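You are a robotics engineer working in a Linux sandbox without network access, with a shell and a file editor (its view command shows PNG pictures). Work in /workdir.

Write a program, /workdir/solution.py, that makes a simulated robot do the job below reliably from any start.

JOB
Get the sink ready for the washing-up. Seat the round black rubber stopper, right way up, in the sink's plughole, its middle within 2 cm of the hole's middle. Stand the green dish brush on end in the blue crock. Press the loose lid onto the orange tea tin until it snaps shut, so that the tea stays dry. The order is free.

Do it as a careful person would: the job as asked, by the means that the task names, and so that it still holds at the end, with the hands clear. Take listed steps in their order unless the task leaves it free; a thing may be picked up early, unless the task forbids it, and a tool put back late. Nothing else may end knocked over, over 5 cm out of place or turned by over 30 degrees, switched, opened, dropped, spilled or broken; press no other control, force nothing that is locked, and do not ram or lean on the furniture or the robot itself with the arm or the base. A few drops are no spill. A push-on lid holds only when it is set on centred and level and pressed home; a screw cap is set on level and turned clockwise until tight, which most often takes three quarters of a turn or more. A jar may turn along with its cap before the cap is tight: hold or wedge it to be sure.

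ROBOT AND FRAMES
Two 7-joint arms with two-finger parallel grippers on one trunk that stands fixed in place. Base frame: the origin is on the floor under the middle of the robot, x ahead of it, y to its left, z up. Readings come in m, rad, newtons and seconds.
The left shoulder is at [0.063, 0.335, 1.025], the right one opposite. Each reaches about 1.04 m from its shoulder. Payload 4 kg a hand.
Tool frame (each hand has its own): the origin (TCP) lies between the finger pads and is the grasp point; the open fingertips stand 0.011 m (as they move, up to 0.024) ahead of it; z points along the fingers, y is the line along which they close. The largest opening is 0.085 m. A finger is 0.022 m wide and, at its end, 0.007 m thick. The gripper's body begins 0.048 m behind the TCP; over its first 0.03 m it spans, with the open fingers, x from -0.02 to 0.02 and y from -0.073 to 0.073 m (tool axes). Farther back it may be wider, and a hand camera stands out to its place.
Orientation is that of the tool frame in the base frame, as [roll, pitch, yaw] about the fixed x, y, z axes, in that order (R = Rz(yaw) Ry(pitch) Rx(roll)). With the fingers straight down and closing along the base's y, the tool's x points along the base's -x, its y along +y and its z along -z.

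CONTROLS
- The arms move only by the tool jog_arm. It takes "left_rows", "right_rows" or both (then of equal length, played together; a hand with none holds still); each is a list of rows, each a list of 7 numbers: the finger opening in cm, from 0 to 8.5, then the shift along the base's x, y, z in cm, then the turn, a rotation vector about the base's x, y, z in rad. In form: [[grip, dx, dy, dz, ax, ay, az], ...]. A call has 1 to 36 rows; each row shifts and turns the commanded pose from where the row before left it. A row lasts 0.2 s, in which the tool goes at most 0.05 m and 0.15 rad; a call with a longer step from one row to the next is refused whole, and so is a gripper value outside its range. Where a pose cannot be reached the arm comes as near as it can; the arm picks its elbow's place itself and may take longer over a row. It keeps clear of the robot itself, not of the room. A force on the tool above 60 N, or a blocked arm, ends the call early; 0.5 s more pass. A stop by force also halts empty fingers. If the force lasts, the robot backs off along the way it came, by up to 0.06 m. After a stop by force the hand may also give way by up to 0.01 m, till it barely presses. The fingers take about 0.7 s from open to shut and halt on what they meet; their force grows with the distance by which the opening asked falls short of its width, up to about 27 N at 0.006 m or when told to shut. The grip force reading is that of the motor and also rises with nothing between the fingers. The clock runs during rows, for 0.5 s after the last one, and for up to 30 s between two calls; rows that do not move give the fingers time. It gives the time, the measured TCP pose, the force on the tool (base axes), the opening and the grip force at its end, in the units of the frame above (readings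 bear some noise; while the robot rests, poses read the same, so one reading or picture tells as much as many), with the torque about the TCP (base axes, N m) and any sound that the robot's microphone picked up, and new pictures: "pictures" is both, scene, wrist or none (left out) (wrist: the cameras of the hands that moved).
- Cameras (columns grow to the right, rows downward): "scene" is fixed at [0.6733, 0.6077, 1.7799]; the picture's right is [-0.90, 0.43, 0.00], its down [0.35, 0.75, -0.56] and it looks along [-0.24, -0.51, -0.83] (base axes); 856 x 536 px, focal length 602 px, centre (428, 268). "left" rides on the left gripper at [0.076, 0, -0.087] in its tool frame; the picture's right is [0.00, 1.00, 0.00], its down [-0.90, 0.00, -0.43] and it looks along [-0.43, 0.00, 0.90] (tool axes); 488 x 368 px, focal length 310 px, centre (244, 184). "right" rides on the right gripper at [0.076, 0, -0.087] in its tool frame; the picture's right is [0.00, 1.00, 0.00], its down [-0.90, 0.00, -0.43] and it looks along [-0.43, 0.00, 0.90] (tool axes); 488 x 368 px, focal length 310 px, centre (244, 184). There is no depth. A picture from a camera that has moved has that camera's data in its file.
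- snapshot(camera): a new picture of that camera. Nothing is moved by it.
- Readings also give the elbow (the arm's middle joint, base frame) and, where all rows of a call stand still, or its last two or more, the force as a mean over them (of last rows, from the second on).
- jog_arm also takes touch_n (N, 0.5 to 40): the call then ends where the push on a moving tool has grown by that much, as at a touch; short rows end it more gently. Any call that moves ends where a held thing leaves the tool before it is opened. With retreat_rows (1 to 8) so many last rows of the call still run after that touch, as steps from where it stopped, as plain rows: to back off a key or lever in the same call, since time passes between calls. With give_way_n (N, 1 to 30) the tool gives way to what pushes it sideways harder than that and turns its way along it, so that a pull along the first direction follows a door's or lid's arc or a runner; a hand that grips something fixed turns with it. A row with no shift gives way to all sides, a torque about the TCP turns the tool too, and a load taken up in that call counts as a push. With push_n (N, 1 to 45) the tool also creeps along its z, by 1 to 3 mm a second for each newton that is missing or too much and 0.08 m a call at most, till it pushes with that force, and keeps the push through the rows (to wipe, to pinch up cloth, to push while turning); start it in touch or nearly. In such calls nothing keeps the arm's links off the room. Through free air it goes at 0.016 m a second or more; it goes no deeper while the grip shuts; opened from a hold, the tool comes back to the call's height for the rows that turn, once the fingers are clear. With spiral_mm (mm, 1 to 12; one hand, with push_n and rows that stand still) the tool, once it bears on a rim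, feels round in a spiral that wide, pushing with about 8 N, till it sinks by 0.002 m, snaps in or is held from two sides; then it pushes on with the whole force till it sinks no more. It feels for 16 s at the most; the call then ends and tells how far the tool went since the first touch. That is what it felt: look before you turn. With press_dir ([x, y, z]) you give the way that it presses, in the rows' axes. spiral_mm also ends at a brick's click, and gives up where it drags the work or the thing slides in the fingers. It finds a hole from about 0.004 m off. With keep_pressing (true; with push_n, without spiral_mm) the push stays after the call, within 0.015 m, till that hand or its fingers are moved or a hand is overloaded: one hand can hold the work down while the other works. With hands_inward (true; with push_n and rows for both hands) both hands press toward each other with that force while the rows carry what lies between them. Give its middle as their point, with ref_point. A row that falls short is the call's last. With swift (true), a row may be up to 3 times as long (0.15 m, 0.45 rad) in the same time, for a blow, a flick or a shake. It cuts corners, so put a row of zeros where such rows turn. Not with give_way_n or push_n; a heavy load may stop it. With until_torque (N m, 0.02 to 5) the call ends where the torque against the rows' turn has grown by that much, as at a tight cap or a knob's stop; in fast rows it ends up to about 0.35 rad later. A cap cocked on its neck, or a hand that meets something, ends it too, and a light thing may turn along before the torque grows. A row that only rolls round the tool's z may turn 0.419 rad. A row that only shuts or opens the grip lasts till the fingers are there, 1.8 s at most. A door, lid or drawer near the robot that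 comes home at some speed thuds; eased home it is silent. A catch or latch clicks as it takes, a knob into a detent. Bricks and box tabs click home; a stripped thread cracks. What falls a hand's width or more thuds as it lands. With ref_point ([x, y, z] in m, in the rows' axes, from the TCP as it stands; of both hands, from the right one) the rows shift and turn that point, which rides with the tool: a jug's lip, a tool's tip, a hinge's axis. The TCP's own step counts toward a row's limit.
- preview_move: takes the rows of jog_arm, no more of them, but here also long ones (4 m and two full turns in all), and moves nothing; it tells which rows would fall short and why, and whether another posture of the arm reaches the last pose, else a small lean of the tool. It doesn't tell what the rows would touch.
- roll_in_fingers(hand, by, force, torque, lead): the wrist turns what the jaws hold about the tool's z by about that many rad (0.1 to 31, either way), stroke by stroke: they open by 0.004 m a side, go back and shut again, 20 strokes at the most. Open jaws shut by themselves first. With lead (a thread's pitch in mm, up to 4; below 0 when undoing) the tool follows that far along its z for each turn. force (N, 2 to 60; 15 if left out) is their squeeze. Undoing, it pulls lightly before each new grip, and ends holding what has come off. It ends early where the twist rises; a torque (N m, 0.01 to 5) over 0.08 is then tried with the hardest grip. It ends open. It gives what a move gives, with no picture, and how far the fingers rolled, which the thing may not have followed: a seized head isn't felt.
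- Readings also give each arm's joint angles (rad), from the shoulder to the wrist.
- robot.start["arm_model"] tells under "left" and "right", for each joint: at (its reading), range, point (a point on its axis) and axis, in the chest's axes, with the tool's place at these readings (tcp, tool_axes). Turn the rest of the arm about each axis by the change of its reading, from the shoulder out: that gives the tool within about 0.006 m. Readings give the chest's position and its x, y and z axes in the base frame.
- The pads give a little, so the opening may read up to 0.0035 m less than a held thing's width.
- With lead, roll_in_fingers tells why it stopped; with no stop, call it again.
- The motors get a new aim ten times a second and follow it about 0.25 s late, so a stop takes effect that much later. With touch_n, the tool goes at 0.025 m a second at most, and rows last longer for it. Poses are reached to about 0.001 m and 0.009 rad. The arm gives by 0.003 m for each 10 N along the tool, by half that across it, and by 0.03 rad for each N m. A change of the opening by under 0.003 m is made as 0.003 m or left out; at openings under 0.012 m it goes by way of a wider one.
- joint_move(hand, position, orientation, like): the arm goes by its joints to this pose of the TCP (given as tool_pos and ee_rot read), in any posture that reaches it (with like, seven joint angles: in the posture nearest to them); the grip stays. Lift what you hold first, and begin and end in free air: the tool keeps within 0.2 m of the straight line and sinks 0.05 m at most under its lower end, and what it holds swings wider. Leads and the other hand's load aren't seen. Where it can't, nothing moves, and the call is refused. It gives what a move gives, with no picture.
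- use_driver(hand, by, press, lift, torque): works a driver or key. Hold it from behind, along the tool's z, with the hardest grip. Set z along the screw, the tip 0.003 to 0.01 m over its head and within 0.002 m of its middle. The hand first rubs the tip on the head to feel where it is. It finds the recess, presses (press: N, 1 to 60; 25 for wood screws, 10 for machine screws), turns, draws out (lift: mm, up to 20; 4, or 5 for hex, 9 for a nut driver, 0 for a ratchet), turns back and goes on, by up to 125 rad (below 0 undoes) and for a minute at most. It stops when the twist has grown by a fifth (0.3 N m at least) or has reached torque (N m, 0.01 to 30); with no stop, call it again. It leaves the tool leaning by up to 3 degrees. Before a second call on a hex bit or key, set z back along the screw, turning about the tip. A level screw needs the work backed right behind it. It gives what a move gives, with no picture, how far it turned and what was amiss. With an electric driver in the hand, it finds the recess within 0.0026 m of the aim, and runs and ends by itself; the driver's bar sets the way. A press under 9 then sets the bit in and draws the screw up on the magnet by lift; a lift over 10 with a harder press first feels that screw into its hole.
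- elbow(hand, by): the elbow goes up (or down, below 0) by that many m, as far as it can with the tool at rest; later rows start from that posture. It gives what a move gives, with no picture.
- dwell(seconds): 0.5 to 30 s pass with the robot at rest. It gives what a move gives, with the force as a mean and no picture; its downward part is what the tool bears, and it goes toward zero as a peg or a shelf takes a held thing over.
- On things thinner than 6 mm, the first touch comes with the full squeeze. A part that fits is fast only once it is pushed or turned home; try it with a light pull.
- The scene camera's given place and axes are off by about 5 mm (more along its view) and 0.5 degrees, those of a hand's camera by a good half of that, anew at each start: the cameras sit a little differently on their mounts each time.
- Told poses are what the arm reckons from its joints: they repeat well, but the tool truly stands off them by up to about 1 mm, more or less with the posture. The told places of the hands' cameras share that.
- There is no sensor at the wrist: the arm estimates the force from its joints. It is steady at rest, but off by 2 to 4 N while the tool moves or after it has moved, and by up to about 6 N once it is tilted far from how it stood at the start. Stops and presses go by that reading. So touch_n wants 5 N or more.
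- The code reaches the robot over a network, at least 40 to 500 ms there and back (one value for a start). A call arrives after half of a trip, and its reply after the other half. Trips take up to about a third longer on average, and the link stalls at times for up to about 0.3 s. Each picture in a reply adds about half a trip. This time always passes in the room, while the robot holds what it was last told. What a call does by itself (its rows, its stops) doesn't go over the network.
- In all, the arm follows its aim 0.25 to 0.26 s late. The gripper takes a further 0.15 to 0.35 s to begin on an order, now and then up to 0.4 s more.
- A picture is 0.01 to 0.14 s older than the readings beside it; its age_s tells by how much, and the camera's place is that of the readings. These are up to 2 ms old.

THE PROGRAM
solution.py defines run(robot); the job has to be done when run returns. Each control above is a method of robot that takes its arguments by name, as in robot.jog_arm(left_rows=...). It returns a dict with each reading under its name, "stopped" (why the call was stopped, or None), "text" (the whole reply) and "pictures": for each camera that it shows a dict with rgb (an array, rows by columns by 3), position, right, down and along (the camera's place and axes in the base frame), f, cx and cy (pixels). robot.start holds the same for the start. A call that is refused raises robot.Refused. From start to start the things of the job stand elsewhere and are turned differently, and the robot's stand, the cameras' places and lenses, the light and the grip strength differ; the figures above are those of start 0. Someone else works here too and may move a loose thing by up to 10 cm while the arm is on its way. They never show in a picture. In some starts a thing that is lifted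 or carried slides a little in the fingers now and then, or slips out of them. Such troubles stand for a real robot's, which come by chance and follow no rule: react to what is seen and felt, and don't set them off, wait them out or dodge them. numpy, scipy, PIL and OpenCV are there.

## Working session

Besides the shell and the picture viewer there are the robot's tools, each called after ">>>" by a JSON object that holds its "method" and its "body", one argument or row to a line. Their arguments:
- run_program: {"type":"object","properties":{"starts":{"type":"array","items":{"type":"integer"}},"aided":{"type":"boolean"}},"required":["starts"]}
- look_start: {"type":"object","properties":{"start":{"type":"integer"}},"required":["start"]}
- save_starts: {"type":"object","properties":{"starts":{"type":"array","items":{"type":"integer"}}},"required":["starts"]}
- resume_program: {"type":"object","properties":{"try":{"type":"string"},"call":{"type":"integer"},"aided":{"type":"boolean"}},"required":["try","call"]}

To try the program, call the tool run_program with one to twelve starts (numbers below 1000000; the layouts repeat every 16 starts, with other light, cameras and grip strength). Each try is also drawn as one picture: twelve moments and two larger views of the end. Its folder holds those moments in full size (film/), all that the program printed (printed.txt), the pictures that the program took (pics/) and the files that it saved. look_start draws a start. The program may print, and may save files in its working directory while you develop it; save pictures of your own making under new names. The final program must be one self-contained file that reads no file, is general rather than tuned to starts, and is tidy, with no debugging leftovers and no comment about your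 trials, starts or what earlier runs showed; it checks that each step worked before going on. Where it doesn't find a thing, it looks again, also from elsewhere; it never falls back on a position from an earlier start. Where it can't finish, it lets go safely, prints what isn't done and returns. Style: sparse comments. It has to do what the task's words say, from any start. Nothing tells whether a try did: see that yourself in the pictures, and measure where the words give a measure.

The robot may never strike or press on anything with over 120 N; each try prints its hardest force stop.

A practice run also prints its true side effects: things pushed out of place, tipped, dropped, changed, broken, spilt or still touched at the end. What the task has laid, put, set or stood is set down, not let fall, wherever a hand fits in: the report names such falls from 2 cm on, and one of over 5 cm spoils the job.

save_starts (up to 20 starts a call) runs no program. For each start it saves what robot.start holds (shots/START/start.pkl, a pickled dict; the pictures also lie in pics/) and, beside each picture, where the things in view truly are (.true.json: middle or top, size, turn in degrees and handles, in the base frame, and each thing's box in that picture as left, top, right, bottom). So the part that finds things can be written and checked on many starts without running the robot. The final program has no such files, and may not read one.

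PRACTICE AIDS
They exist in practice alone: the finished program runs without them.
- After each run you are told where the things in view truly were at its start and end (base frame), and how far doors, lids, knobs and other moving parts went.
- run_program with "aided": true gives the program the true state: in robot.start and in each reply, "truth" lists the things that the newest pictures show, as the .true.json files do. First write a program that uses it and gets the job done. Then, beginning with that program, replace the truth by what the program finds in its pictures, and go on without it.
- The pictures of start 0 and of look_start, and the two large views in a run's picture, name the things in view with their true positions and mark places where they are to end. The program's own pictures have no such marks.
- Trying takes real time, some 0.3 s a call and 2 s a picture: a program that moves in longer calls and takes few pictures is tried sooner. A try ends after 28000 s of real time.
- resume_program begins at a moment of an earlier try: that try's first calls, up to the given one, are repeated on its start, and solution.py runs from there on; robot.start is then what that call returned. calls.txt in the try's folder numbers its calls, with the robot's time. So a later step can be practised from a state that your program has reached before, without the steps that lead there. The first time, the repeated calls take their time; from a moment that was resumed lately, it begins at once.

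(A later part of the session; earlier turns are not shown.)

```bash
cd /workdir && cat dev/p2_plan.py dev/p3_robot.py dev/p5_debug.py dev/p6_inject.py
```

```text
# ---------------------------------------------------------------- planning

def finger_tip(width):
    return 0.0242 - 0.013 * (width / OPEN) ** 2.8


def hand_balls(width):
    """Balls (x, y, z, radius) that cover the hand; the first PADS of them are the finger pads."""
    tip, half = finger_tip(width), width / 2
    balls = [(x, s * (half + 0.004), tip - back, 0.005)
             for s in (-1, 1) for x in (-0.0065, 0.0065) for back in (0.005, 0.016, 0.028)]
    balls += [(x, s * (half + 0.02), tip - 0.048, 0.016) for s in (-1, 1) for x in (-0.007, 0.007)]
    balls += [(0, s * (half / 2 + 0.038), tip / 2 - 0.068, 0.02) for s in (-1, 1)]
    balls += [(0, s * 0.056, -0.082, 0.021) for s in (-1, 1)]
    balls += [(0, 0, -0.085, 0.04), (0, 0, -0.12, 0.045), (-0.04, 0, -0.125, 0.03), (0.082, 0, -0.1, 0.033),
              (0.06, 0.025, -0.165, 0.036), (0.06, -0.025, -0.165, 0.036), (0, 0, -0.16, 0.052),
              (0, 0, -0.2, 0.052), (0, 0, -0.24, 0.056), (0, 0, -0.28, 0.062)]
    return np.array(balls)


PADS = 12


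def placed(balls, p, R):
    return np.column_stack([p + balls[:, :3] @ R.T, balls[:, 3]])


def to_box(points, half):
    out = np.abs(points) - half
    return np.linalg.norm(np.maximum(out, 0), axis=-1) + np.minimum(out.max(-1), 0)


def to_segment(points, a, b):
    a, span = np.array(a), np.subtract(b, a)
    share = np.clip((points - a) @ span / (span @ span), 0, 1)
    return np.linalg.norm(points - a - share[..., None] * span, axis=-1)


class Room:
    """The sink unit, laid out from its plughole, and the things found on it."""

    def __init__(self):
        self.things = {}
        self.standing = False

    def at(self, x, y, z):
        return np.array([x, y, z]) + self.things['plughole'].pos * [1, 1, 0]

    def region(self, floor):
        corners = ((-0.31, -0.23), (0.06, 0.23)) if floor == BASIN else ((-0.39, -0.3), (0.29, 1.08))
        return [self.at(*c, 0)[:2] for c in corners]

    def furniture(self, points):
        robot = np.minimum(to_segment(points, (0, 0, 0.7), (0, 0, 1.6)) - 0.05,
                           np.linalg.norm(points - [0, 0, 1.65], axis=-1) - 0.17)
        if 'plughole' not in self.things:
            return np.minimum.reduce([robot, 0.6 - points[..., 0], points[..., 1] + 0.6, points[..., 2] - COUNTER])
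        local = points - self.at(0, 0, 0)
        x, y, z = np.moveaxis(local, -1, 0)
        inside = (0.07 - to_box(local[..., :2] - [-0.125, -0.002], [0.13, 0.178])
                  - 0.012 * np.clip((COUNTER - z) / (COUNTER - BASIN), 0, 1))
        over = np.hypot(inside, np.maximum(z - COUNTER, 0))
        return np.minimum.reduce([
            robot, np.where(inside > 0, np.minimum(over, z - BASIN), z - COUNTER),
            np.where(z > COUNTER + 0.08, 0.275, 0.287) - x,
            to_box(local - [0.2, -0.83, 1.5], [0.67, 0.5, 1.5]),
            to_box(local - [0.25, -0.03, 1.01], [0.09, 0.17, 0.09]),
            to_segment(local, (0.245, 0.048, 1.13), (0.02, -0.02, 1.13)) - 0.045])

    def clearance(self, points, skip=()):
        """Distance from each point to the furniture and to the things not named in skip."""
        nearest = self.furniture(points)
        for name, thing in self.things.items():
            if name in skip or name == 'plughole':
                continue
            local = (points - thing.pos) @ turn(Z, thing.yaw)
            if name == 'brush':
                found = np.linalg.norm(local - [0.085, 0, 0.02], axis=-1) - 0.024
                if 'handle' not in skip:
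                    found = np.minimum(found, to_segment(local, (-0.1, 0, 0.008), (0.06, 0, 0.03)) - 0.012)
            else:
                half, corner, top = SHAPES[name]
                top += 0.075 * (name == 'crock' and self.standing) + 0.03 * (name == 'stopper')
                side = to_box(local[..., :2], half - corner) - corner - 0.005
                if name == 'crock' and not self.standing:
                    side = np.maximum(side, -0.012 - side)
                found = to_box(np.stack([np.maximum(side, 0), local[..., 2]], -1), [0, top])
            nearest = np.minimum(nearest, found)
        return nearest


class Arm:
    """Kinematics of one arm, for many postures at once."""

    def __init__(self, model, chest):
        self.rest = np.array(model['at'])
        self.low, self.high = np.array(model['range']).T
        self.point = np.array(model['point']) + chest
        self.axis = unit(np.array(model['axis']))
        self.tcp = np.array(model['tcp']) + chest
        self.frame = Rot.from_matrix(np.array(model['tool_axes']).T).as_matrix()

    def forward(self, q):
        R, t = np.tile(np.eye(3), (len(q), 1, 1)), np.zeros((len(q), 3))
        points, axes = [], []
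        for point, axis, angle in zip(self.point, self.axis, (q - self.rest).T):
            points.append(R @ point + t)
            axes.append(R @ axis)
            R = R @ turn(axis, angle[:, None])
            t = points[-1] - R @ point
        return R @ self.tcp + t, R @ self.frame, np.stack(points, 1), np.stack(axes, 1)

    def solve(self, q, p, R, steps):
        """The postures nearest to q that reach the poses, and which of them do."""
        for i in range(steps + 1):
            tcp, frame, points, axes = self.forward(q)
            twist = Rot.from_matrix(R @ frame.transpose(0, 2, 1)).as_rotvec()
            error = np.hstack([p - tcp, 0.3 * twist])
            miss = np.linalg.norm(error, axis=1)
            if i == steps or miss.max() < 2e-4:
                return q, miss < 1.5e-3
            J = np.concatenate([np.cross(axes, tcp[:, None] - points), 0.3 * axes], 2)
            dq = (J @ np.linalg.solve(J.transpose(0, 2, 1) @ J + 3e-4 * np.eye(6), error[..., None]))[..., 0]
            q = np.clip(q + dq / np.maximum(1, np.abs(dq).max(1) / 0.5)[:, None], self.low + 0.1, self.high - 0.1)

    def seeds(self, rng, count):
        """Random postures with the elbow up."""
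        return rng.uniform([-1, 0.1, -1, 0.6, -2, -0.5, -2.6], [1, 1, 1, 1.9, 2, 1.8, 2.6], (count, 7))

    def balls(self, q, hand):
        """Middles and radii of balls that cover the hand (given in the tool frame) and the links."""
        tcp, frame, points, _ = self.forward(q)
        links = [points[:, a] + (points[:, b] - points[:, a]) * share
                 for a, b in ((1, 3), (3, 5)) for share in (0.2, 0.4, 0.6, 0.8, 1)]
        middles = np.concatenate([tcp[:, None] + hand[:, :3] @ frame.transpose(0, 2, 1), np.stack(links, 1)], 1)
        return middles, np.r_[hand[:, 3], [0.065] * 4, 0.075, [0.065] * 5]


def dense(routes):
    """Positions (N, K, 3) and frames (N, K, 3, 3) along routes of equally many poses."""
    p, R = (np.array([[pose[i] for pose in route] for route in routes]) for i in (0, 1))
    ps, Rs = [p[:, 0]], [R[:, 0]]
    for k in range(1, p.shape[1]):
        spin = Rot.from_matrix(R[:, k] @ R[:, k - 1].transpose(0, 2, 1)).as_rotvec()
        parts = 1 + int(max(np.linalg.norm(p[:, k] - p[:, k - 1], axis=1).max() / 0.045,
                            np.linalg.norm(spin, axis=1).max() / 0.35))
        for share in np.arange(1, parts + 1) / parts:
            ps.append(p[:, k - 1] + share * (p[:, k] - p[:, k - 1]))
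            Rs.append(turn(spin, share) @ R[:, k - 1])
    return np.stack(ps, 1), np.stack(Rs, 1)


# ---------------------------------------------------------------- moving and looking

Plan = namedtuple('Plan', 'cost hand index route posture')


class Body:
    """The robot with what it knows of the room."""

    def __init__(self, robot):
        self.robot, self.now = robot, robot.start
        chest = np.array(self.now['chest position'])
        self.arms = {hand: Arm(self.now['arm_model'][hand], chest) for hand in HANDS}
        self.grip = dict.fromkeys(HANDS, OPEN)
        self.load = dict.fromkeys(HANDS)
        self.exit = {hand: [] for hand in HANDS}
        self.errors = {hand: [] for hand in HANDS}
        self.room = Room()
        self.rng = np.random.default_rng(1)
        self.snapped = False

    def call(self, control, **arguments):
        try:
            self.now = getattr(self.robot, control)(**arguments)
        except self.robot.Refused as refusal:
            raise Refusal(str(refusal)) from None
        self.snapped |= 'snap' in str(self.now.get('heard'))
        return self.now['stopped'] or ''

    def pose(self, hand):
        return np.array(self.now[f'{hand}_tool_pos']), Rot.from_euler('xyz', self.now[f'{hand}_ee_rot']).as_matrix()

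    def joints(self, hand):
        return np.array(self.now[f'{hand}_joint angles'])

    def width(self, hand):
        return self.now[f'{hand}_width']

    def shape(self, hand):
        load = [] if self.load[hand] is None else [self.load[hand]]
        return np.concatenate([hand_balls(self.width(hand))] + load)

    def other_arm(self, hand, loaded=True):
        other = OTHER[hand]
        balls = self.shape(other) if loaded else hand_balls(self.width(other))
        middles, radii = self.arms[other].balls(self.joints(other)[None], balls)
        return np.column_stack([middles[0], radii])

    def spare(self, hand, middles, radii, skip=()):
        """Free distance around each ball."""
        nearest = self.room.clearance(middles, skip)
        for *middle, radius in self.other_arm(hand)[PADS:]:
            nearest = np.minimum(nearest, np.linalg.norm(middles - middle, axis=-1) - radius - 0.035)
        return nearest - radii

    def aloft(self, hand, q):
        """Free distance of postures between two places."""
        middles, radii = self.arms[hand].balls(q, self.shape(hand))
        height = middles[..., 2] - radii - COUNTER - HEADROOM
        height[middles[..., 0] < 0.2] = 1
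        return np.minimum(self.spare(hand, middles, radii) - 0.015, height).min(1)

    def plan(self, hand, routes, costs, width=None, skip=(), here=False):
        """Plans for the routes that the arm can follow untouched, best first."""
        arm, now = self.arms[hand], self.joints(hand)
        balls = hand_balls(self.width(hand) if width is None else width)
        p, R = dense(routes)

        def crowding(spare):
            spare = spare.reshape(len(spare), -1, spare.shape[-1]).min(1)
            return np.where(spare.min(1) > 0, 2 * ramp(spare[:, PADS:].min(1), 0.03, 0) ** 2, np.inf)

        spare = self.spare(hand, p[:, :, None] + balls[:, :3] @ R.swapaxes(-1, -2), balls[:, 3], skip)
        wrists = np.linalg.norm(p - 0.31 * R[..., 2] - arm.point[1], axis=-1).max(1)
        rough = np.add(costs, crowding(spare)) + np.where(wrists < 0.725, 0, np.inf)
        index = np.array([i for i in np.argsort(rough)[:160] if np.isfinite(rough[i])], int)
        if not len(index):
            return []
        tries = 1 if here else 8
        index = np.repeat(index, tries)
        q = arm.seeds(self.rng, len(index))
        q[::tries] = now
        path, good = [], True
        for k in range(p.shape[1]):
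            q, reached = arm.solve(q, p[index, k], R[index, k], 8 if k else 35)
            path.append(q)
            good = good & reached
        if not good.any():
            return []
        path, index = np.stack(path, 1)[good], index[good]
        middles, radii = arm.balls(path.reshape(-1, 7), balls)
        slack = np.minimum(path - arm.low, arm.high - path).min(1)
        total = (np.take(costs, index) + crowding(self.spare(hand, middles, radii, skip).reshape(*path.shape[:2], -1))
                 + ramp(slack, 0.45, 0.1).sum(1) + 0.3 * np.abs(path[..., 2]).max(1) ** 2
                 + 0.06 * np.abs(path[:, 0] - now).sum(1)
                 + ramp(np.abs(path[..., 5]).min(1), 0.25, 0) + 2 * ramp(np.abs(np.diff(path, axis=1, prepend=path[:, :1])).max((1, 2)), 0.5, 1))
        if not here:
            total[self.aloft(hand, path[:, 0]) < 0] = np.inf
        order = [i for i in np.argsort(total) if np.isfinite(total[i])]
        return [Plan(total[i], hand, index[i], routes[index[i]], path[i, 0]) for i in order]

    @staticmethod
    def best(plans, what):
        if not plans:
            raise Trouble(f'no free way to {what}')
        return plans[0]

    def way(self, hand, goal):
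        """Postures that lead to goal by free straight lines in joint space, or None."""
        arm, start = self.arms[hand], self.joints(hand)
        least = min(0, self.aloft(hand, start[None])[0]) - 0.004

        def free(a, b):
            q = np.linspace(*np.broadcast_arrays(np.atleast_2d(a), np.atleast_2d(b)), 20)
            return self.aloft(hand, q.reshape(-1, 7)).reshape(20, -1).min(0) > least

        def length(a, b):
            return np.linalg.norm((a - b) * [1, 1.3, 0.8, 1, 0.5, 0.6, 0.3], axis=-1)

        if free(start, goal)[0]:
            return [goal]
        vias = start + (goal - start) * self.rng.random((400, 1))
        vias += self.rng.normal(size=vias.shape) * self.rng.uniform(0.05, 0.6, (400, 1)) - [0, 0.1, 0, 0.1, 0, 0, 0]
        vias = np.clip(vias, arm.low + 0.2, arm.high - 0.2)
        vias = vias[self.aloft(hand, vias) > 0.01][:150]
        if not len(vias):
            return None
        first, last = free(start, vias), free(vias, goal)
        if (first & last).any():
            return [min(vias[first & last], key=lambda v: length(start, v) + length(v, goal)), goal]
        pairs = sorted(product(vias[first], vias[last]),
                       key=lambda v: length(start, v[0]) + length(*v) + length(v[1], goal))[:200]
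        fits = np.flatnonzero(free(*np.swapaxes(pairs, 0, 1))) if pairs else []
        return [*pairs[fits[0]], goal] if len(fits) else None

    def begin(self, plans, what):
        """Take the arm to the start of the best plan that it can get to."""
        tried = []
        for hand in HANDS:
            self.withdraw(hand)
        for plan in sorted(plans, key=lambda plan: plan.cost):
            if len(tried) < 20 and all(np.abs(plan.posture - posture).max() > 0.3 for posture in tried):
                tried.append(plan.posture)
                stops = self.way(plan.hand, plan.posture)
                with suppress(Refusal):
                    for stop in stops or ():
                        self.swing(plan.hand, stop)
                    if stops:
                        return plan
        raise Trouble(f'no free way to {what}')

    def swing(self, hand, goal):
        start = self.joints(hand)
        parts = int(np.ceil(np.abs((goal - start) * [1, 1, 1, 1, 0.8, 1, 0.5]).max() / 0.6 + 1e-6))
        for q in np.linspace(start, goal, parts + 1)[1:]:
            p, R, _, _ = self.arms[hand].forward(q[None])
            stopped = self.call('joint_move', hand=hand, position=p[0].tolist(), like=q.tolist(),
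                                orientation=Rot.from_matrix(R[0]).as_euler('xyz').tolist())
            self.check_load(hand)
            if stopped:
                raise Trouble(stopped)

    def check_load(self, hand):
        if self.load[hand] is not None and self.width(hand) < 0.005:
            self.load[hand] = None
            raise Trouble('it slipped out of the fingers')

    def rows(self, hand, rows, **options):
        rows = [[100 * self.grip[hand], *map(float, row)] for row in rows]
        stopped = self.call('jog_arm', **{f'{hand}_rows': rows}, **options)
        self.check_load(hand)
        return stopped

    def move(self, hand, p, R=None, step=0.03, touch=None, within=0.0025):
        """Go straight to a pose; with touch, tells whether the hand met something on the way."""
        R = self.pose(hand)[1] if R is None else R
        for attempt in range(4):
            here, frame = self.pose(hand)
            shift, spin = p - here, Rot.from_matrix(R @ frame.T).as_rotvec()
            if attempt and np.linalg.norm(shift) < within and np.linalg.norm(spin) < 0.025:
                return False
            count = min(36, int(max(np.linalg.norm(shift) / step, np.linalg.norm(spin) / 0.1)) + 1)
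            stopped = self.rows(hand, [np.r_[100 * shift, spin] / count] * count, **({'touch_n': touch} if touch else {}))
            if touch and 'as much as was asked' in stopped:
                return True
            if stopped:
                raise Trouble(stopped)
        if np.linalg.norm(p - self.pose(hand)[0]) > max(within, 0.004):
            raise Trouble('the arm falls short')
        return False

    def follow(self, hand, poses):
        for p, R in poses:
            if self.move(hand, p, R, touch=12):
                raise Trouble('something is in the way')

    def withdraw(self, hand):
        """Back the hand off and raise it by the way it came."""
        if self.exit[hand]:
            p, R = self.pose(hand)
            self.move(hand, p + (-0.04 * R[:, 2] if self.load[hand] is None else 0.03 * Z), within=0.02)
        for p in self.exit[hand]:
            if p[2] > self.pose(hand)[0][2]:
                self.move(hand, p, step=0.04, within=0.005)
        self.exit[hand] = []

    def set_grip(self, hand, width):
        if width > 0:
            self.load[hand] = None
        if width != self.grip[hand]:
            self.grip[hand] = width
            self.rows(hand, np.zeros((3, 6)))

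    def look(self, hand, picture=None):
        picture = picture or self.robot.snapshot(camera=hand)['pictures'][hand]
        p, R = self.pose(hand)
        errors = self.errors[hand]
        if self.width(hand) > 0.0845 and len(errors) < 5:
            errors += camera_errors(View(picture), p, R)
        own = placed(hand_balls(self.width(hand))[:PADS + 8] * [1, 1, 1, 1.15], p, R)
        return View(picture, R @ np.median(errors, 0) if errors else 0.0).hide(np.r_[own, self.other_arm(hand, False)])

    def peer(self, point, hand, distance, sights=None):
        """Bring a hand's camera to look at a point, from above or along one of the (sight, cost) pairs."""
        if sights is None:
            distance = max(distance, COUNTER + HEADROOM + 0.13 - point[2])
            sights = [(-Z, 0.0)] + [(np.sin(lean) * heading(yaw) - np.cos(lean) * Z, 3 * lean)
                                    for lean in (0.2, 0.4, 0.65) for yaw in np.arange(8) * np.pi / 4]
        routes, costs = [], []
        for (sight, cost), farther in product(sights, (0, 0.06, 0.14)):
            eye = point - (distance + farther) * sight
            line = np.linspace(eye, point - 0.1 * sight, 12)
            hidden = ramp(self.spare(hand, line, -0.035).min(), 0.075, 0.035)
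            for R in turn(sight, np.arange(8)[:, None] * np.pi / 4) @ aligned(SIGHT, sight):
                routes.append([(eye - R @ CAMERA, R)])
                costs.append(cost + 4 * farther + 3 * hidden + 0.5 * self.rng.random())
        self.begin(self.plan(hand, routes, costs), 'a place to look from')
        return self.look(hand)

    def park(self, hand):
        """Put an arm out of the other's way."""
        side = 1 if hand == 'left' else -1
        routes = [[(np.array([x, side * y, 1.25]), downward(yaw))]
                  for x, y, yaw in product((0.3, 0.36), (0.36, 0.42, 0.5), np.arange(8) * np.pi / 4)]
        costs = [3 * p[0] - 3 * abs(p[1]) for (p, _), in routes]
        if side * self.pose(hand)[0][1] < 0.35 or self.pose(hand)[0][0] > 0.37:
            self.begin(self.plan(hand, routes, costs), 'a resting place')




import time as _time, sys as _sys, pickle as _pickle
_N = {'plughole': "sink's plughole", 'stopper': 'rubber sink stopper', 'lid': 'lid', 'tin': 'tea tin', 'crock': 'utensil crock', 'brush': 'dish brush'}
_T = {}
_C = [0]
_log = open('log.txt', 'w')
def _p(*a):
    print(f'[{_C[0]}]', ' '.join(map(str, a)).replace('np.float64', ''), file=_log, flush=True)
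def _f(v, k=1000, d=1):
    return np.round(np.array(v, float) * k, d).tolist()
class _Spy:
    def __init__(s, r):
        s.r = r; s.start = r.start; s.Refused = r.Refused; s.note(r.start)
    def note(s, o):
        for t in o.get('truth') or []:
            old = _T.get(t['name'])
            if old and t['name'] in _N.values() and 'centre' in t and np.linalg.norm(np.subtract(old['centre'], t['centre'])) > 0.003:
                _p('   T', t['name'], t['centre'], t['yaw'], t['tilt'])
            _T[t['name']] = t
    def __getattr__(s, n):
        def f(**k):
            _C[0] += 1
            o = getattr(s.r, n)(**k); s.note(o)
            if o.get('stopped') or o.get('heard'):
                h = k.get('hand') or ('left' if 'left_rows' in k else 'right')
                _p('   stop', n, (o.get('stopped') or '')[:70], o.get('heard'), o.get(h + '_tool_pos'), o.get(h + '_contact_force'))
            return o
        return f
_match = match
def match(view, name, floor, low, high):
    t = _match(view, name, floor, low, high); T = _T.get(_N[name]); e = ''
    if T:
        per = 360 if name == 'brush' else 90
        e = (_f((t.pos - T.get('centre', T.get('top')))[:2]), round((np.degrees(t.yaw) - T['yaw'] + per / 2) % per - per / 2, 1) if name in ('lid', 'tin', 'brush') else '')
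    if t.score > 0.3: _p('  match', name, floor, round(t.score, 2), _f(t.pos[:2], 1, 3), e)
    return t
def _wrap(o, n, show):
    g = getattr(o, n) if not isinstance(o, dict) else o[n]
    def f(*a, **k):
        t0 = _time.process_time()
        try:
            r = g(*a, **k)
        except Trouble as t:
            _p(n, 'TROUBLE', str(t)[:100]); raise
        s = show(a, r)
        if s is not None: _p(n, s, f'{_time.process_time() - t0:.1f}s')
        return r
    if isinstance(o, dict): o[n] = f
    else: setattr(o, n, f)
_wrap(Job, 'plan', lambda a, r: (a[1], len(a[2]), len(r), round(r[0].cost, 2) if r else None) if (not r or len(a[2][0]) > 1) and len(a[2]) != 80 else None)
_wrap(Job, 'begin', lambda a, r: (a[2], r.hand, round(r.cost, 2), _f(r.route[0][0], 1, 3), _f(r.route[0][1][:, 2], 1, 2), _f(a[0].joints(r.hand) - r.posture, 1, 1) if np.abs(a[0].joints(r.hand) - r.posture).max() > .15 else ''))
_wrap(Job, 'set_grip', lambda a, r: (a[1], a[2], a[0].width(a[1]), _f(a[0].pose(a[1])[0], 1, 4)) if a[2] == 0 else None)
for _n in ('seat_stopper', 'close_tin', 'stand_brush', 'set_down', 'survey'):
    _wrap(Job, _n, lambda a, r: (r, a[0].now['time_s']) if r is not None else None)
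_wrap(globals(), 'held_lid', lambda a, r: (_f(a[3]), None if r is None else _f(r), _f(a[2].T @ (np.array(_T['lid']['centre']) - a[1])) if 'lid' in _T else ''))
_wrap(globals(), 'held_brush', lambda a, r: None if r is None else (_f(r[0]), _f(r[1], 1, 2)))
_wrap(globals(), 'brush_in_place', lambda a, r: r)
_call = Body.call
_H = {}
def _cl(self, control, **k):
    try:
        r = _call(self, control, **k)
        h = self.holder()
        if h and _N[self.source[0]] in _T:
            p, R = self.pose(h); t = _T[_N[self.source[0]]]; loc = R.T @ (t['centre'] - p)
            if 'loc' not in _H: _H.update(loc=loc, t0=self.now['time_s'])
            if np.linalg.norm(loc - _H['loc']) > 0.0045:
                _p('SLID', self.source[0], _f(loc - _H['loc'], 1000, 0), 'tilt', t['tilt'], 'z', t['centre'][2], 'after', round(self.now['time_s'] - _H['t0'], 1)); _H['loc'] = loc
        else: _H.clear()
        return r
    except Refusal as r:
        if 'like' in k:
            h = k['hand']; q = np.linspace(self.joints(h), k['like'], 8)
            m, rad = self.arms[h].balls(q, hand_balls(self.width(h))); o = self.other_arm(h, False)
            d = np.linalg.norm(m[:, :, None] - o[:, :3], axis=-1) - rad[:, None] - o[:, 3]
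            own = np.linalg.norm(m[:, :-10, None] - m[:, None, -10:-5], axis=-1) - rad[:-10, None] - rad[-10:-5]
            _p('REFUSED', h, _f(q[0], 1, 2), _f(q[-1], 1, 2), _f(k['position'], 1, 3), 'other', round(d.min(), 3), [int(i) for i in np.unravel_index(d.argmin(), d.shape)], 'own', round(own.min(), 3))
        raise
Body.call = _cl
_pick = Job.pick
def _pk(self, name, *a):
    _pick(self, name, *a); _p('picked', name, [_f(x) for x in self.held] if name == 'brush' else _f(self.held))
Job.pick = _pk
_views = []
_look = Body.look
def _lk(self, hand, picture=None):
    v = _look(self, hand, picture)
    _views.append(dict(call=_C[0], hand=hand, eye=v.eye, free=np.packbits(v.free > 0), truth=dict(_T), pose=self.pose(hand), width=self.width(hand), held=getattr(self, 'held', None) if self.holder() else None))
    return v
Body.look = _lk
_run = run
def run(robot):
    try:
        _run(_Spy(robot))
    finally:
        _pickle.dump(_views, open('views.pkl', 'wb'))

_J = {}
_oldcall = Body.call
def _inj(self, control, **k):
    h = self.holder() if hasattr(self, 'source') else None
    if not _J:
        g = np.random.default_rng(int(abs(self.robot.start['pictures']['scene']['position'][0]) * 1e6) + SEED)
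        _J.update(g=g, stopper=g.integers(1, 6), lid=g.choice([3, 3, 4, 4, 4, 5]), brush=g.integers(2, 7))
    if h and control == 'jog_arm' and f'{h}_rows' in k and self.source[0] in DROP:
        name = self.source[0]; _J[name] -= 1
        if _J[name] == 0:
            rows = k[f'{h}_rows']; j = _J['g'].integers(0, len(rows))
            for r in rows[j:]: r[0] = 8.5
            self.robot.jog_arm(**k)
            self.robot.jog_arm(**{f'{h}_rows': [[8.5, 0, 0, 0, 0, 0, 0]] * 3})
            _p('INJECT', name, j, len(rows), _f(self.pose(h)[0], 1, 3))
            k = {f'{h}_rows': [[0, 0, 0, 0, 0, 0, 0]] * 6}
    return _oldcall(self, control, **k)
Body.call = _inj
```

```bash
cd /workdir && cat dev/p1_vision.py
```

```text
# ---------------------------------------------------------------- vision

def outline(shape, count=80):
    """Points and counter-clockwise tangents of a rounded square about the origin."""
    a = (np.arange(count) + 0.5) * 2 * np.pi / count
    far = np.stack([np.cos(a), np.sin(a), 0 * a], 1)
    flat = shape.half - shape.corner
    points = far * shape.half
    for _ in range(8):
        core = np.clip(points, -flat, flat)
        normals = unit(points - core)
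        points = points + far * (shape.corner - np.linalg.norm(points - core, axis=1))[:, None]
    return points, np.cross(Z, normals)


class View:
    """A picture with its camera's pose, its colour cues and the pixels that nothing hides."""

    def __init__(self, picture, shift=0.0):
        self.eye = np.array(picture['position']) + shift
        self.axes = np.array([picture[k] for k in ('right', 'down', 'along')])
        self.f = picture['f']
        self.centre = np.array([picture['cx'], picture['cy']]) - 0.5
        rgb = cv2.GaussianBlur(np.asarray(picture['rgb'], np.float32), (0, 0), 0.7)
        r, g, b = cv2.split(rgb)
        self.log = np.log(rgb + 15)
        self.light = self.log.mean(2)
        self.orange = np.minimum((r - g) / (r + 12), 0.7 * (r - b) / (r + 12))
        self.green = (g - np.maximum(r, b)) / (g + 40)
        self.blue = (b - np.maximum(r, g)) / (b + 20)
        self.rubber = 2.5 * (b - r) / (b + r + 15) - self.light
        self.free = np.ones(r.shape, np.float32)

    def hide(self, balls):
        for *middle, radius in balls:
            depth = (middle - self.eye) @ self.axes[2]
            if depth > radius + 0.01:
                u, v = np.clip(self.project(middle), -5000, 5000)
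                cv2.circle(self.free, (int(u), int(v)), int(1.1 * self.f * radius / depth) + 2, 0, -1)
        return self

    def project(self, points):
        local = (points - self.eye) @ self.axes.T
        return self.centre + self.f * local[..., :2] / np.maximum(local[..., 2:], 1e-3)

    def meet(self, pixels, point, normal):
        """Where the rays of these pixels meet a plane."""
        rays = (pixels - self.centre) / self.f @ self.axes[:2] + self.axes[2]
        return self.eye + rays * ((point - self.eye) @ normal / (rays @ normal))[..., None]

    def sample(self, image, pixels, mode='constant'):
        return map_coordinates(image, [pixels[..., 1], pixels[..., 0]], order=1, mode=mode)

    def sees(self, points):
        return self.sample(self.free, self.project(points)) > 0.99

    def warp(self, image, grid, border=cv2.BORDER_REPLICATE):
        return cv2.remap(image, self.project(grid).astype(np.float32), None, cv2.INTER_LINEAR, borderMode=border)


def fit_edges(view, model, start, spread, image, signed=True, least=0.03):
    """Fit model(parameters) -> (points, tangents) to the edges of image, within spread of start.

    With signed, the image has to fall from the left of a tangent to its right.
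    Gives the parameters and, for each point, whether it is in view and whether it lies on an edge.
    """
    start, spread = np.array(start, float), np.array(spread, float)

    def profiles(params, offsets):
        points, tangents = model(params)
        pixels = view.project(points)
        along = unit(view.project(points + 1e-4 * tangents) - pixels)
        normals = np.stack([-along[:, 1], along[:, 0]], 1)
        probes = pixels[:, None] + normals[:, None] * offsets[:, None]
        fall = (view.sample(image, probes - normals[:, None], 'nearest')
                - view.sample(image, probes + normals[:, None], 'nearest'))
        return pixels, normals, fall if signed else np.abs(fall), view.sees(points)

    pixels, normals, fall, seen = profiles(start, np.arange(-60, 61.0))
    slopes = np.array([((view.project(model(start + 0.1 * d)[0]) - pixels) * normals).sum(1) * 10
                       for d in np.diag(spread)])
    tries = np.random.default_rng(0).uniform(-1, 1, (12000, len(start)))
    cells = np.clip(np.round(tries @ slopes).astype(int) + 60, 0, 120)
    votes = np.tanh(np.maximum(fall, 0) / (4 * least))[np.arange(len(seen)), cells] @ seen
    params = start + spread * tries[votes.argmax()]
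    for width in (4, 3, 2):
        offsets = np.arange(-width, width + 0.01, 0.25)
        pixels, normals, fall, seen = profiles(params, offsets)
        best = (fall * np.exp(-0.2 * (offsets / width) ** 2)).argmax(1)
        edge = seen & (fall[np.arange(len(best)), best] > least) & (np.abs(offsets[best]) < width)
        goals = pixels + normals * offsets[best, None]

        def miss(p):
            return ((view.project(model(p)[0]) - goals) * normals).sum(1)

        params = least_squares(lambda p: np.r_[miss(p)[edge], (p - start) / spread], params,
                               loss='soft_l1', f_scale=0.5, x_scale=spread).x
    return params, seen, edge & (np.abs(miss(params)) < 1.5)


# Edges of the open finger pad on the +y side, in the tool frame.
PAD_EDGES = np.array([
    [(0.0113, 0.044, -0.023), (0.0113, 0.044, 0.003)],
    [(0.0113, 0.0492, -0.006), (0.0113, 0.0492, -0.023)],
    [(-0.0107, 0.0428, 0.003), (-0.0107, 0.0428, -0.023)],
    [(0.0063, 0.0427, 0.0103), (-0.0057, 0.0427, 0.0103)],
    [(0.0113, 0.0482, -0.027), (0.0113, 0.0447, -0.027)],
])


def camera_errors(view, p, R):
    """How far a hand camera sits from its told place (tool axes), if the open fingers show it clearly."""
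    edges = np.concatenate([PAD_EDGES, PAD_EDGES[:, ::-1] * [1, -1, 1]])
    points = np.concatenate([np.linspace(a, b, 10) for a, b in edges])
    tangents = np.repeat(unit(edges[:, 0] - edges[:, 1]), 10, 0)
    fits = [fit_edges(view, lambda e: (p + (points - e) @ R.T, tangents @ R.T),
                      [0, 0, z], [0.009, 0.009, 0.006], view.light, least=0.05) for z in (-0.009, 0, 0.009)]
    error, _, on = max(fits, key=lambda fit: fit[2].sum())
    return [error] if on.mean() > 0.8 else []


def ground_grid(low, high, z, step):
    xs, ys = (np.arange(low[i], high[i], step) for i in (0, 1))
    return np.stack(np.broadcast_arrays(xs[None], ys[:, None], z), -1)


def correlate(image, points, weights, step):
    """At each cell, the weighted mean of image over points (relative to the cell)."""
    cells = np.round(points[:, :2] / step).astype(int)
    size = np.abs(cells).max()
    kernel = np.zeros((2 * size + 1,) * 2, np.float32)
    np.add.at(kernel, (cells[:, 1] + size, cells[:, 0] + size), np.divide(weights, len(points)))
    return cv2.filter2D(image, -1, kernel, borderType=cv2.BORDER_CONSTANT)


def ramp(value, low, high):
    return np.clip((value - low) / (high - low), 0, 1)


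def match_outline(view, name, floor, low, high, step=0.002):
    """The best places for a thing in a top view of the region, by its outline and its colour."""
    shape = SHAPES[name]
    grid = ground_grid(np.subtract(low, 0.07), np.add(high, 0.07), floor + shape.top, step)
    free = cv2.erode((view.warp(view.free, grid, cv2.BORDER_CONSTANT) > 0.99).astype(np.float32), None)
    flat = view.warp(view.log, grid)
    gx, gy = (cv2.Sobel(flat, -1, *d, scale=0.25) for d in ((1, 0), (0, 1)))
    cos2, sin2, power = (cv2.GaussianBlur(t.mean(2), (0, 0), 0.9)
                         for t in (gx * gx - gy * gy, 2 * gx * gy, gx * gx + gy * gy))
    cos2, sin2 = (t * free / (power + 0.06 ** 2) for t in (cos2, sin2))
    points, tangents = outline(shape)
    inner = np.concatenate([points * k for k in (0.3, 0.55, 0.8)])

    def mean(image, where):
        return correlate(image * free, where, 1, step) / (correlate(free, where, 1, step) + 1e-3)

    if name in ('lid', 'tin'):
        orange = ramp(view.warp(view.orange, grid), 0.2, 0.35)
        inside = mean(orange, inner)
        rim = np.maximum(inside, mean(orange, points * 0.92))
        cue = ramp(rim - mean(orange, points * 1.45), -0.1, 0.5) if name == 'lid' else ramp(inside, 0.7, 0.35)
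    elif name == 'crock':
        blue = ramp(view.warp(view.blue, grid), 0.05, 0.2)
        around = np.concatenate([points * k for k in (1.03, 1.1, 1.2)])
        cue = ramp(mean(blue, around) - mean(blue, inner), -0.1, 0.1)
    elif name == 'stopper':
        rubber = view.warp(view.rubber, grid)
        cue = ramp(mean(rubber, inner) - mean(rubber, points * 1.25), 0.1, 0.6)
    else:
        busy = np.sqrt(power)
        cue = (mean(busy, inner) - mean(busy, points * 1.5)) / (mean(busy, inner) + 0.03)
    yaws = np.arange(18) * np.pi / 36 if shape.corner < shape.half else [0.0]
    scores = []
    for yaw in yaws:
        at = points @ turn(Z, yaw).T
        twice = 2 * (np.arctan2(tangents[:, 1], tangents[:, 0]) + yaw)
        edge = -correlate(cos2, at, np.cos(twice), step) - correlate(sin2, at, np.sin(twice), step)
        scores.append(edge / np.maximum(correlate(free, at, 1, step), 0.75))
    score = np.max(scores, 0) * cue
    if name == 'plughole':
        score = 0.9 * cue * (correlate(free, points * 1.5, 1, step) > 0.7) + 0.3 * np.max(scores, 0)
    score[np.any((grid[..., :2] < low) | (grid[..., :2] > high), -1)] = 0
    cell = np.unravel_index(score.argmax(), score.shape)
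    return Thing(grid[cell] - shape.top * Z, yaws[np.argmax(scores, 0)[cell]], float(score[cell]))


def fit_outline(view, name, thing):
    """Refine a thing's place on the edges of its top."""
    shape = SHAPES[name]
    points, tangents = outline(shape)
    if name == 'lid':
        # The sides that face the camera show the skirt and its mirror image.
        R = turn(Z, thing.yaw)
        facing = ((view.eye - thing.pos - points @ R.T) * (np.cross(tangents, Z) @ R.T)).sum(1) > 0.008
        points, tangents = points[~facing], tangents[~facing]

    def model(p):
        R = turn(Z, p[2])
        return p[3] * points @ R.T + [p[0], p[1], thing.pos[2] + shape.top], tangents @ R.T

    image = {'lid': view.orange, 'stopper': view.rubber}.get(name, view.light)
    params, seen, on = fit_edges(view, model, [*thing.pos[:2], thing.yaw, 1], [0.004, 0.004, 0.07, 0.03], image,
                                 signed=name in ('lid', 'stopper'))
    if on.sum() < 0.5 * seen.sum():
        return thing
    return Thing(np.array([*params[:2], thing.pos[2]]), params[2], thing.score)


def main_axis(points):
    return np.linalg.eigh(np.cov(points.T))[1][:, 2]


def green_blobs(view):
    """Pixels of each green patch, largest first, without the dark mirror images."""
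    green = (view.green > 0.12) & (view.free > 0)
    if green.sum() < 60:
        return []
    brightest = cv2.dilate(np.where(green, view.log[..., 1], 0), np.ones((31, 31), np.uint8))
    green &= view.log[..., 1] > np.minimum(brightest - 0.55, np.percentile(view.log[..., 1][green], 80) - 0.4)
    green = cv2.morphologyEx(green.astype(np.uint8), cv2.MORPH_OPEN, np.ones((2, 2), np.uint8))
    count, labels, stats, _ = cv2.connectedComponentsWithStats(cv2.dilate(green, np.ones((5, 5), np.uint8)))
    order = 1 + np.argsort(-stats[1:, cv2.CC_STAT_AREA])
    blobs = [np.argwhere((labels == i) & (green > 0))[:, ::-1].astype(float) for i in order[:5]]
    return [b for b in blobs if len(b) > 60]


def match_brush(view, floor, low, high):
    """The brush lying in the region; its score is low unless the whole length shows."""
    best = Thing(np.zeros(3), 0.0, 0.0)
    rings = np.concatenate([outline(Shape(radius, radius, 0), 20)[0] for radius in (0.006, 0.013)])
    for pixels, sense, flat in product(green_blobs(view), (1, -1), (False, True)):
        points = view.meet(pixels, (floor + 0.02) * Z, Z)
        axis = sense * main_axis(points * [1, 1, 0])
        for _ in range(3):
            line = main_axis(points * [1, 1, 0])
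            axis = line * np.sign(line @ axis)
            middle = points.mean(0) * [1, 1, 0] + floor * Z
            along, across = (points - middle) @ axis, (points - middle) @ np.cross(Z, axis)
            tail, head = np.percentile(along, [0.2, 99.8])
            centre = tail + 0.11 if flat else (tail + head) / 2 + 0.002
            brush = Thing(middle + centre * axis, np.arctan2(axis[1], axis[0]), 0.0, flat)
            points = view.meet(pixels, brush_spine(brush, along - centre) + 0.003 * Z, Z)
        end, grip, neck = (min(np.std(np.r_[across[np.abs(along - centre - at) < 0.006], 0]) for at in places) + 1e-4
                           for places in ([-0.088], [-0.062, -0.05], [0.015, 0.025, 0.035]))
        # On its back, the bristles hide the green of the head.
        crown = view.project(brush_spine(brush, 0.088) + rings)
        bristly = view.sample(view.green, crown).mean() < 0.08 and np.abs(np.diff(view.sample(view.light, crown))).mean() > 0.07
        plain = bristly == flat and unit(view.eye - brush.pos)[2] > 0.6 and view.sees(brush_spine(brush, [-0.115, 0.115])).all()
        misfit = max((0.16 if flat else 0.195) - (head - tail), head - tail - 0.225)
        whole = plain * ramp(misfit, 0.025, 0) * ramp(grip / neck, 1.0, 1.2) * ramp(end / grip, 1.4, 1.15)
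        score = 0.45 * ramp(head - tail, 0.01, 0.04) + 0.55 * whole
        if score > best.score and np.all((brush.pos[:2] > low) & (brush.pos[:2] < high)):
            best = brush._replace(score=float(score))
    return best


def match(view, name, floor, low, high):
    if name == 'brush':
        return match_brush(view, floor, low, high)
    thing = match_outline(view, name, floor, low, high)
    return fit_outline(view, name, thing) if name != 'plughole' and thing.score > 0.4 else thing


def brush_in_place(view, brush):
    """Whether the part of the brush that is in view lies where it was found."""
    along = np.arange(-0.18, 0.181, 0.005)
    points = brush_spine(brush, along)
    bright = np.zeros_like(view.free)
    for pixels in green_blobs(view):
        bright[tuple(pixels.T[::-1].astype(int))] = 1
    ends = brush_spine(brush, 0.11 * np.sign(along))
    clear = np.linalg.norm(np.cross(ends - view.eye, unit(points - view.eye)), axis=1) > 0.016
    pixels, seen = view.project(points), view.sees(points)
    body = view.sample(cv2.dilate(view.green, np.ones((7, 7), np.uint8)), pixels[seen & (along > -0.092) & (along < 0.055)])
    beyond = view.sample(bright, pixels[seen & clear & (np.abs(along) > 0.11)])
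    return len(body) > 3 and np.mean(body > 0.1) > 0.85 and beyond.sum() < 1.5


def brush_in_crock(view, crock):
    """Whether green shows within the crock's mouth."""
    mouth = crock.pos + SHAPES['crock'].top * Z
    return any(np.sum(np.linalg.norm(view.meet(pixels, mouth, Z) - mouth, axis=1) < 0.05) > 25
               for pixels in green_blobs(view))


def held_lid(view, p, R, guess):
    """The held lid's (x, z, pitch) in the tool frame, z being that of its lower edge; the guess if unclear."""
    points, tangents = outline(SHAPES['lid'])
    near = np.cross(tangents, Z)[:, 0] > 0.6
    points = points + np.where(near, 0, SHAPES['lid'].top)[:, None] * Z

    def model(params):
        frame = R @ turn(Y, params[2]) @ downward(0)
        return p + R @ [params[0], 0, params[1]] + points @ frame.T, tangents @ frame.T

    params, seen, on = fit_edges(view, model, guess, [0.008, 0.008, 0.15], view.orange)
    if abs(params[2] - guess[2]) < 0.06:
        params[2] = guess[2]
    return params if on.mean() > 0.6 else guess


def held_brush(view, p, R):
    """Tool-frame tip and direction of the held brush's long end; None if unclear."""
    blobs = [(view.meet(pixels, p, R[:, 1]) - p) @ R for pixels in green_blobs(view)]
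    blobs = [b for b in blobs if np.linalg.norm(b, axis=1).min() < 0.09 and np.linalg.norm(b, axis=1).max() < 0.25]
    if not blobs:
        return None
    points = np.concatenate(blobs)
    line = main_axis(points)
    line = line * np.sign(points.mean(0) @ line)
    length = np.percentile(points @ line, 99.7) + 0.005
    tip = points[points @ line > length - 0.03].mean(0)
    tip = tip + line * (length - tip @ line)
    if length < 0.1 or not view.sees(p + [tip + 0.007 * line] @ R.T).all():
        return None
    return tip, line
```

```bash
cd /workdir && for s in 74 76 77; do echo == $s; grep -n -E "INJECT|T lid|TROUBLE|SLID" runs/016_start$s/log.txt | head -30; done; ls runs/016_start74
```

```text
== 74
27:[29] INJECT stopper 0 1 [0.509, -0.39, 0.67]
28:[30] SLID stopper [5.0, -3.0, 24.0] tilt 0 z 0.627 after 13.6
29:[30] seat_stopper TROUBLE it slipped out of the fingers
53:[73]    T lid [0.48, 0.32, 0.86] -90.0 1
56:[74]    T lid [0.48, 0.32, 0.889] -90.0 1
57:[75]    T lid [0.481, 0.319, 1.066] -90.0 1
58:[76]    T lid [0.347, 0.262, 1.035] -64.0 0
62:[78]    T lid [0.345, 0.46, 0.874] -105.0 162
63:[79]    T lid [0.334, 0.483, 0.841] -94.0 180
64:[79] INJECT lid 1 5 [0.347, 0.263, 1.049]
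65:[80] SLID lid [-234.0, -79.0, 185.0] tilt 180 z 0.841 after 13.1
66:[80] close_tin TROUBLE it slipped out of the fingers
77:[98]    T lid [0.335, 0.483, 0.866] -94.0 180
80:[99]    T lid [0.334, 0.483, 0.896] -94.0 180
81:[100]    T lid [0.337, 0.484, 1.072] -94.0 180
82:[101]    T lid [0.4, 0.343, 1.058] -79.0 180
83:[102]    T lid [0.389, 0.176, 1.044] -63.0 180
87:[104]    T lid [0.369, 0.226, 0.975] -62.0 169
88:[105]    T lid [0.37, 0.226, 0.961] -62.0 169
91:[106] close_tin TROUBLE the lid does not slip over the rim
92:[108]    T lid [0.369, 0.226, 0.991] -62.0 170
93:[109]    T lid [0.389, 0.174, 1.043] -62.0 170
95:[111]    T lid [0.419, 0.269, 1.052] -103.0 173
96:[112]    T lid [0.424, 0.366, 1.056] -143.0 176
97:[112] SLID lid [1.0, -0.0, 6.0] tilt 176 z 1.056 after 27.4
98:[113]    T lid [0.4, 0.46, 1.067] 177.0 179
100:[114]    T lid [0.4, 0.46, 0.88] 177.0 179
101:[115]    T lid [0.4, 0.46, 0.841] 177.0 180
111:[132]    T lid [0.402, 0.46, 0.861] 177.0 180
114:[133]    T lid [0.402, 0.459, 0.892] 177.0 180
== 76
25:[27] INJECT stopper 4 5 [0.421, -0.22, 0.67]
26:[28] SLID stopper [-21.0, -8.0, 25.0] tilt 0 z 0.627 after 10.8
27:[28] seat_stopper TROUBLE it slipped out of the fingers
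35:[40] seat_stopper TROUBLE the stopper is not where it was
61:[85]    T lid [0.48, 0.371, 0.866] -90.0 0
64:[86]    T lid [0.479, 0.371, 0.896] -90.0 0
65:[87]    T lid [0.481, 0.371, 1.072] -90.0 0
66:[88]    T lid [0.321, 0.441, 1.037] -128.0 1
67:[88] SLID lid [-1.0, -1.0, 7.0] tilt 1 z 1.037 after 6.7
71:[90]    T lid [0.361, 0.401, 0.977] -128.0 11
72:[91]    T lid [0.363, 0.399, 0.952] -131.0 20
73:[92] INJECT lid 0 7 [0.361, 0.399, 0.989]
75:[93]    T lid [0.354, 0.388, 0.951] -133.0 23
76:[93] SLID lid [1.0, 21.0, 19.0] tilt 23 z 0.951 after 15.4
78:[94]    T lid [0.351, 0.381, 0.948] -128.0 20
80:[94] SLID lid [3.0, 8.0, 3.0] tilt 20 z 0.948 after 16.7
81:[95]    T lid [0.351, 0.382, 0.953] -128.0 5
83:[95] close_tin TROUBLE it slipped out of the fingers
84:[96]    T lid [0.285, 0.299, 0.863] 68.0 158
85:[97]    T lid [0.291, 0.295, 0.845] 60.0 175
97:[117]    T lid [0.291, 0.295, 0.87] 60.0 175
100:[118]    T lid [0.29, 0.295, 0.9] 60.0 175
101:[119]    T lid [0.294, 0.294, 1.076] 60.0 175
102:[120]    T lid [0.284, 0.245, 1.065] 107.0 172
103:[121]    T lid [0.278, 0.198, 1.064] 156.0 169
104:[122]    T lid [0.327, 0.238, 1.038] -118.0 170
105:[123]    T lid [0.37, 0.3, 1.032] -33.0 173
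106:[124]    T lid [0.399, 0.379, 1.048] 52.0 180
110:[126]    T lid [0.359, 0.418, 0.976] 47.0 169
111:[127]    T lid [0.36, 0.418, 0.96] 47.0 170
== 77
31:[31] INJECT stopper 1 4 [0.556, -0.394, 0.67]
32:[32] SLID stopper [1.0, 0.0, 25.0] tilt 0 z 0.627 after 12.9
33:[32] seat_stopper TROUBLE it slipped out of the fingers
60:[77]    T lid [0.53, 0.32, 0.86] -90.0 0
63:[78]    T lid [0.53, 0.32, 0.891] -90.0 0
64:[79]    T lid [0.528, 0.319, 1.063] -90.0 0
65:[80]    T lid [0.656, 0.344, 1.035] -82.0 0
69:[82]    T lid [0.544, 0.158, 0.887] 175.0 114
71:[83]    T lid [0.557, 0.214, 0.841] -85.0 180
72:[83] INJECT lid 3 5 [0.657, 0.344, 1.049]
73:[84] SLID lid [-131.0, -124.0, 167.0] tilt 180 z 0.841 after 12.2
74:[84] close_tin TROUBLE it slipped out of the fingers
82:[98]    T lid [0.557, 0.215, 0.866] -85.0 180
85:[99]    T lid [0.557, 0.215, 0.896] -85.0 180
86:[100]    T lid [0.559, 0.212, 1.071] -85.0 180
87:[101]    T lid [0.599, 0.384, 1.043] -81.0 180
91:[103]    T lid [0.656, 0.399, 0.976] -80.0 169
92:[104]    T lid [0.655, 0.399, 0.961] -80.0 170
95:[105] close_tin TROUBLE the lid does not slip over the rim
96:[107]    T lid [0.655, 0.398, 0.989] -81.0 171
97:[108]    T lid [0.599, 0.385, 1.043] -81.0 171
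99:[110]    T lid [0.622, 0.299, 1.056] -128.0 175
100:[111]    T lid [0.628, 0.206, 1.071] -175.0 179
102:[112]    T lid [0.646, 0.206, 0.886] -175.0 179
103:[113]    T lid [0.646, 0.206, 0.841] -175.0 179
112:[131]    T lid [0.647, 0.205, 0.866] -175.0 180
115:[132]    T lid [0.646, 0.205, 0.896] -175.0 180
116:[133]    T lid [0.629, 0.203, 1.072] -176.0 180
117:[134]    T lid [0.644, 0.439, 1.044] -172.0 180
121:[136]    T lid [0.645, 0.385, 0.976] -172.0 169
calls.txt
film
film.png
log.txt
pics
printed.txt
solution.py
views.pkl
```

```bash
cd /workdir && grep -n -A60 "INJECT brush" runs/016_start43/log.txt | cut -c1-220 | head -90
```

```text
162:[199] INJECT brush 0 2 [0.813, 0.267, 0.883]
163-[200] SLID brush [-15.0, 9.0, 54.0] tilt 5 z 0.851 after 6.6
164-[200] begin TROUBLE it slipped out of the fingers
165-[200] set_down TROUBLE it slipped out of the fingers
166-[200] stand_brush TROUBLE it slipped out of the fingers
167-[205] begin ('a place to look from', 'left', (1.42), [0.338, 0.146, 1.217], [0.28, 0.0, -0.96], '') 0.0s
168-[207] begin ('a place to look from', 'left', (0.25), [0.587, 0.212, 1.207], [0.28, 0.0, -0.96], '') 0.0s
169-[208]   match brush 0.832 0.45 [0.769, 0.265] ([-58.1, 9.5], (2.4))
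170-[209] begin ('a place to look from', 'left', (0.22), [0.735, 0.299, 1.077], [0.2, -0.2, -0.96], '') 0.0s
171-[210]   match brush 0.832 0.45 [0.826, 0.256] ([-0.8, 0.7], (0.8))
172-[211] begin ('a place to look from', 'left', (0.87), [0.748, 0.29, 1.066], [0.38, -0.2, -0.9], '') 0.0s
173-[212]   match brush 0.832 1.0 [0.827, 0.255] ([0.3, 0.1], (0.8))
174-[214] begin ('a resting place', 'left', (0.58), [0.3, 0.5, 1.25], [0.0, 0.0, -1.0], '') 0.0s
175-[214] plan ('left', 156, 93, (2.2)) 0.1s
176-[214] plan ('right', 156, 0, None) 0.0s
177-[214] plan ('left', 366, 661, (0.38)) 0.6s
178-[214] plan ('right', 366, 0, None) 0.1s
179-[216] begin ('the brush', 'left', (0.38), [0.748, 0.26, 1.077], [0.34, -0.06, -0.94], '') 0.0s
180-[217] brush_in_place True 0.0s
181-[220] brush_in_place True 0.0s
182-[227] set_grip ('left', 0, 0.0199, [0.8173, 0.2576, 0.8592]) 0.0s
183-[228]    T dish brush [0.827, 0.256, 0.877] 169.0 4
184-[228] picked brush [[104.5, 0.0, 60.5], [874.9, 0.0, 484.3], [0.0, 0.0, 0.0]]
185-[228] plan ('left', 840, 846, (2.51)) 0.9s
186-[229]    T dish brush [0.827, 0.256, 0.906] 169.0 4
187-[230]    T dish brush [0.821, 0.215, 0.849] 13.0 122
188-[230]    stop jog_arm stopped in row 5 (left hand): the held thing left the tool; the comman None [0.7599, 0.2588, 1.0462] [0.0, 3.5, -2.8]
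189-[230] SLID brush [-11.0, 32.0, 198.0] tilt 122 z 0.849 after 3.7
190-[230] begin TROUBLE it slipped out of the fingers
191-[230] set_down TROUBLE it slipped out of the fingers
192-[230] stand_brush TROUBLE it slipped out of the fingers
193-[231]    T dish brush [0.816, 0.225, 0.844] 19.0 170
194-[232]    T dish brush [0.815, 0.228, 0.844] 21.0 165
195-[234] begin ('a place to look from', 'left', (1.39), [0.353, 0.18, 1.217], [0.2, -0.2, -0.96], '') 0.0s
196-[236] begin ('a place to look from', 'left', (0.61), [0.587, 0.212, 1.207], [0.28, 0.0, -0.96], '') 0.0s
197-[237]   match brush 0.832 0.45 [0.759, 0.21] ([-55.9, -18.5], (177.7))
198-[238] begin ('a place to look from', 'left', (0.29), [0.725, 0.244, 1.077], [0.2, -0.2, -0.96], '') 0.0s
199-[239]   match brush 0.832 1.0 [0.811, 0.228] ([-4.3, -0.4], (-1.7))
200-[241] begin ('a resting place', 'left', (0.56), [0.3, 0.5, 1.25], [0.0, 0.0, -1.0], '') 0.0s
201-[241] plan ('left', 64, 236, (2.53)) 0.2s
202-[241] plan ('right', 64, 0, None) 0.0s
203-[243] begin ('the brush', 'left', (4.51), [0.716, 0.194, 1.077], [0.49, 0.17, -0.85], '') 0.0s
204-[244] brush_in_place True 0.0s
205-[247] brush_in_place True 0.0s
206-[251] set_grip ('left', 0, 0.0252, [0.7378, 0.2019, 0.8591]) 0.0s
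207-[252]    T dish brush [0.814, 0.229, 0.855] 21.0 170
208-[252] picked brush [[-148.3, 0.0, 112.2], [-852.5, 0.0, 522.7], [-5.7, 0.0, -9.4]]
209-[253]    T dish brush [0.811, 0.229, 0.873] 21.0 166
210-[253] SLID brush [8.0, 0.0, 8.0] tilt 166 z 0.873 after 1.3
211-[254]    T dish brush [0.777, 0.217, 1.015] 21.0 148
212-[254] SLID brush [21.0, 1.0, 11.0] tilt 148 z 1.015 after 2.9
213-[255]    T dish brush [0.65, 0.209, 1.036] 24.0 122
214-[256]    T dish brush [0.551, 0.14, 1.123] -11.0 89
215-[257]    T dish brush [0.387, 0.071, 1.145] -92.0 71
216-[257] begin ('the crock', 'left', (1.38), [0.387, 0.116, 1.223], [-0.0, -0.73, -0.68], '') 0.4s
217-[259] REFUSED right [0.46, -0.5, -0.32, 1.0, 0.5, 1.99, -2.35] [0.21, -1.13, -0.62, 0.81, 0.16, 1.83, -1.44] [-0.166, -0.198, 1.476] other 0.44 [0, 6, 23] own 0.116
218-[260] REFUSED right [0.46, -0.5, -0.32, 1.0, 0.5, 1.99, -2.35] [0.18, -0.82, -0.43, 1.0, 0.1, 1.9, -1.99] [0.038, -0.218, 1.454] other 0.44 [0, 6, 23] own 0.116
219-[261] REFUSED right [0.46, -0.5, -0.32, 1.0, 0.5, 1.99, -2.35] [0.12, -1.02, -0.74, 0.44, 0.3, 1.68, -2.06] [-0.254, -0.176, 1.599] other 0.44 [0, 6, 23] own 0.116
220-[265] REFUSED right [0.47, -0.73, -1.28, 0.89, -0.48, 0.81, -0.93] [0.3, -0.77, -1.43, 1.02, -0.85, 0.28, -0.39] [-0.56, 0.049, 1.524] other 0.526 [7, 30, 9] own 0.199
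221-[267] begin ('a place to look from', 'right', (3.98), [0.078, 0.147, 1.14], [0.99, -0.0, -0.12], '') 1.9s
222-[268] held_brush ([-63.2, 0.0, 186.8], [-0.36, -0.0, 0.93]) 0.0s
```

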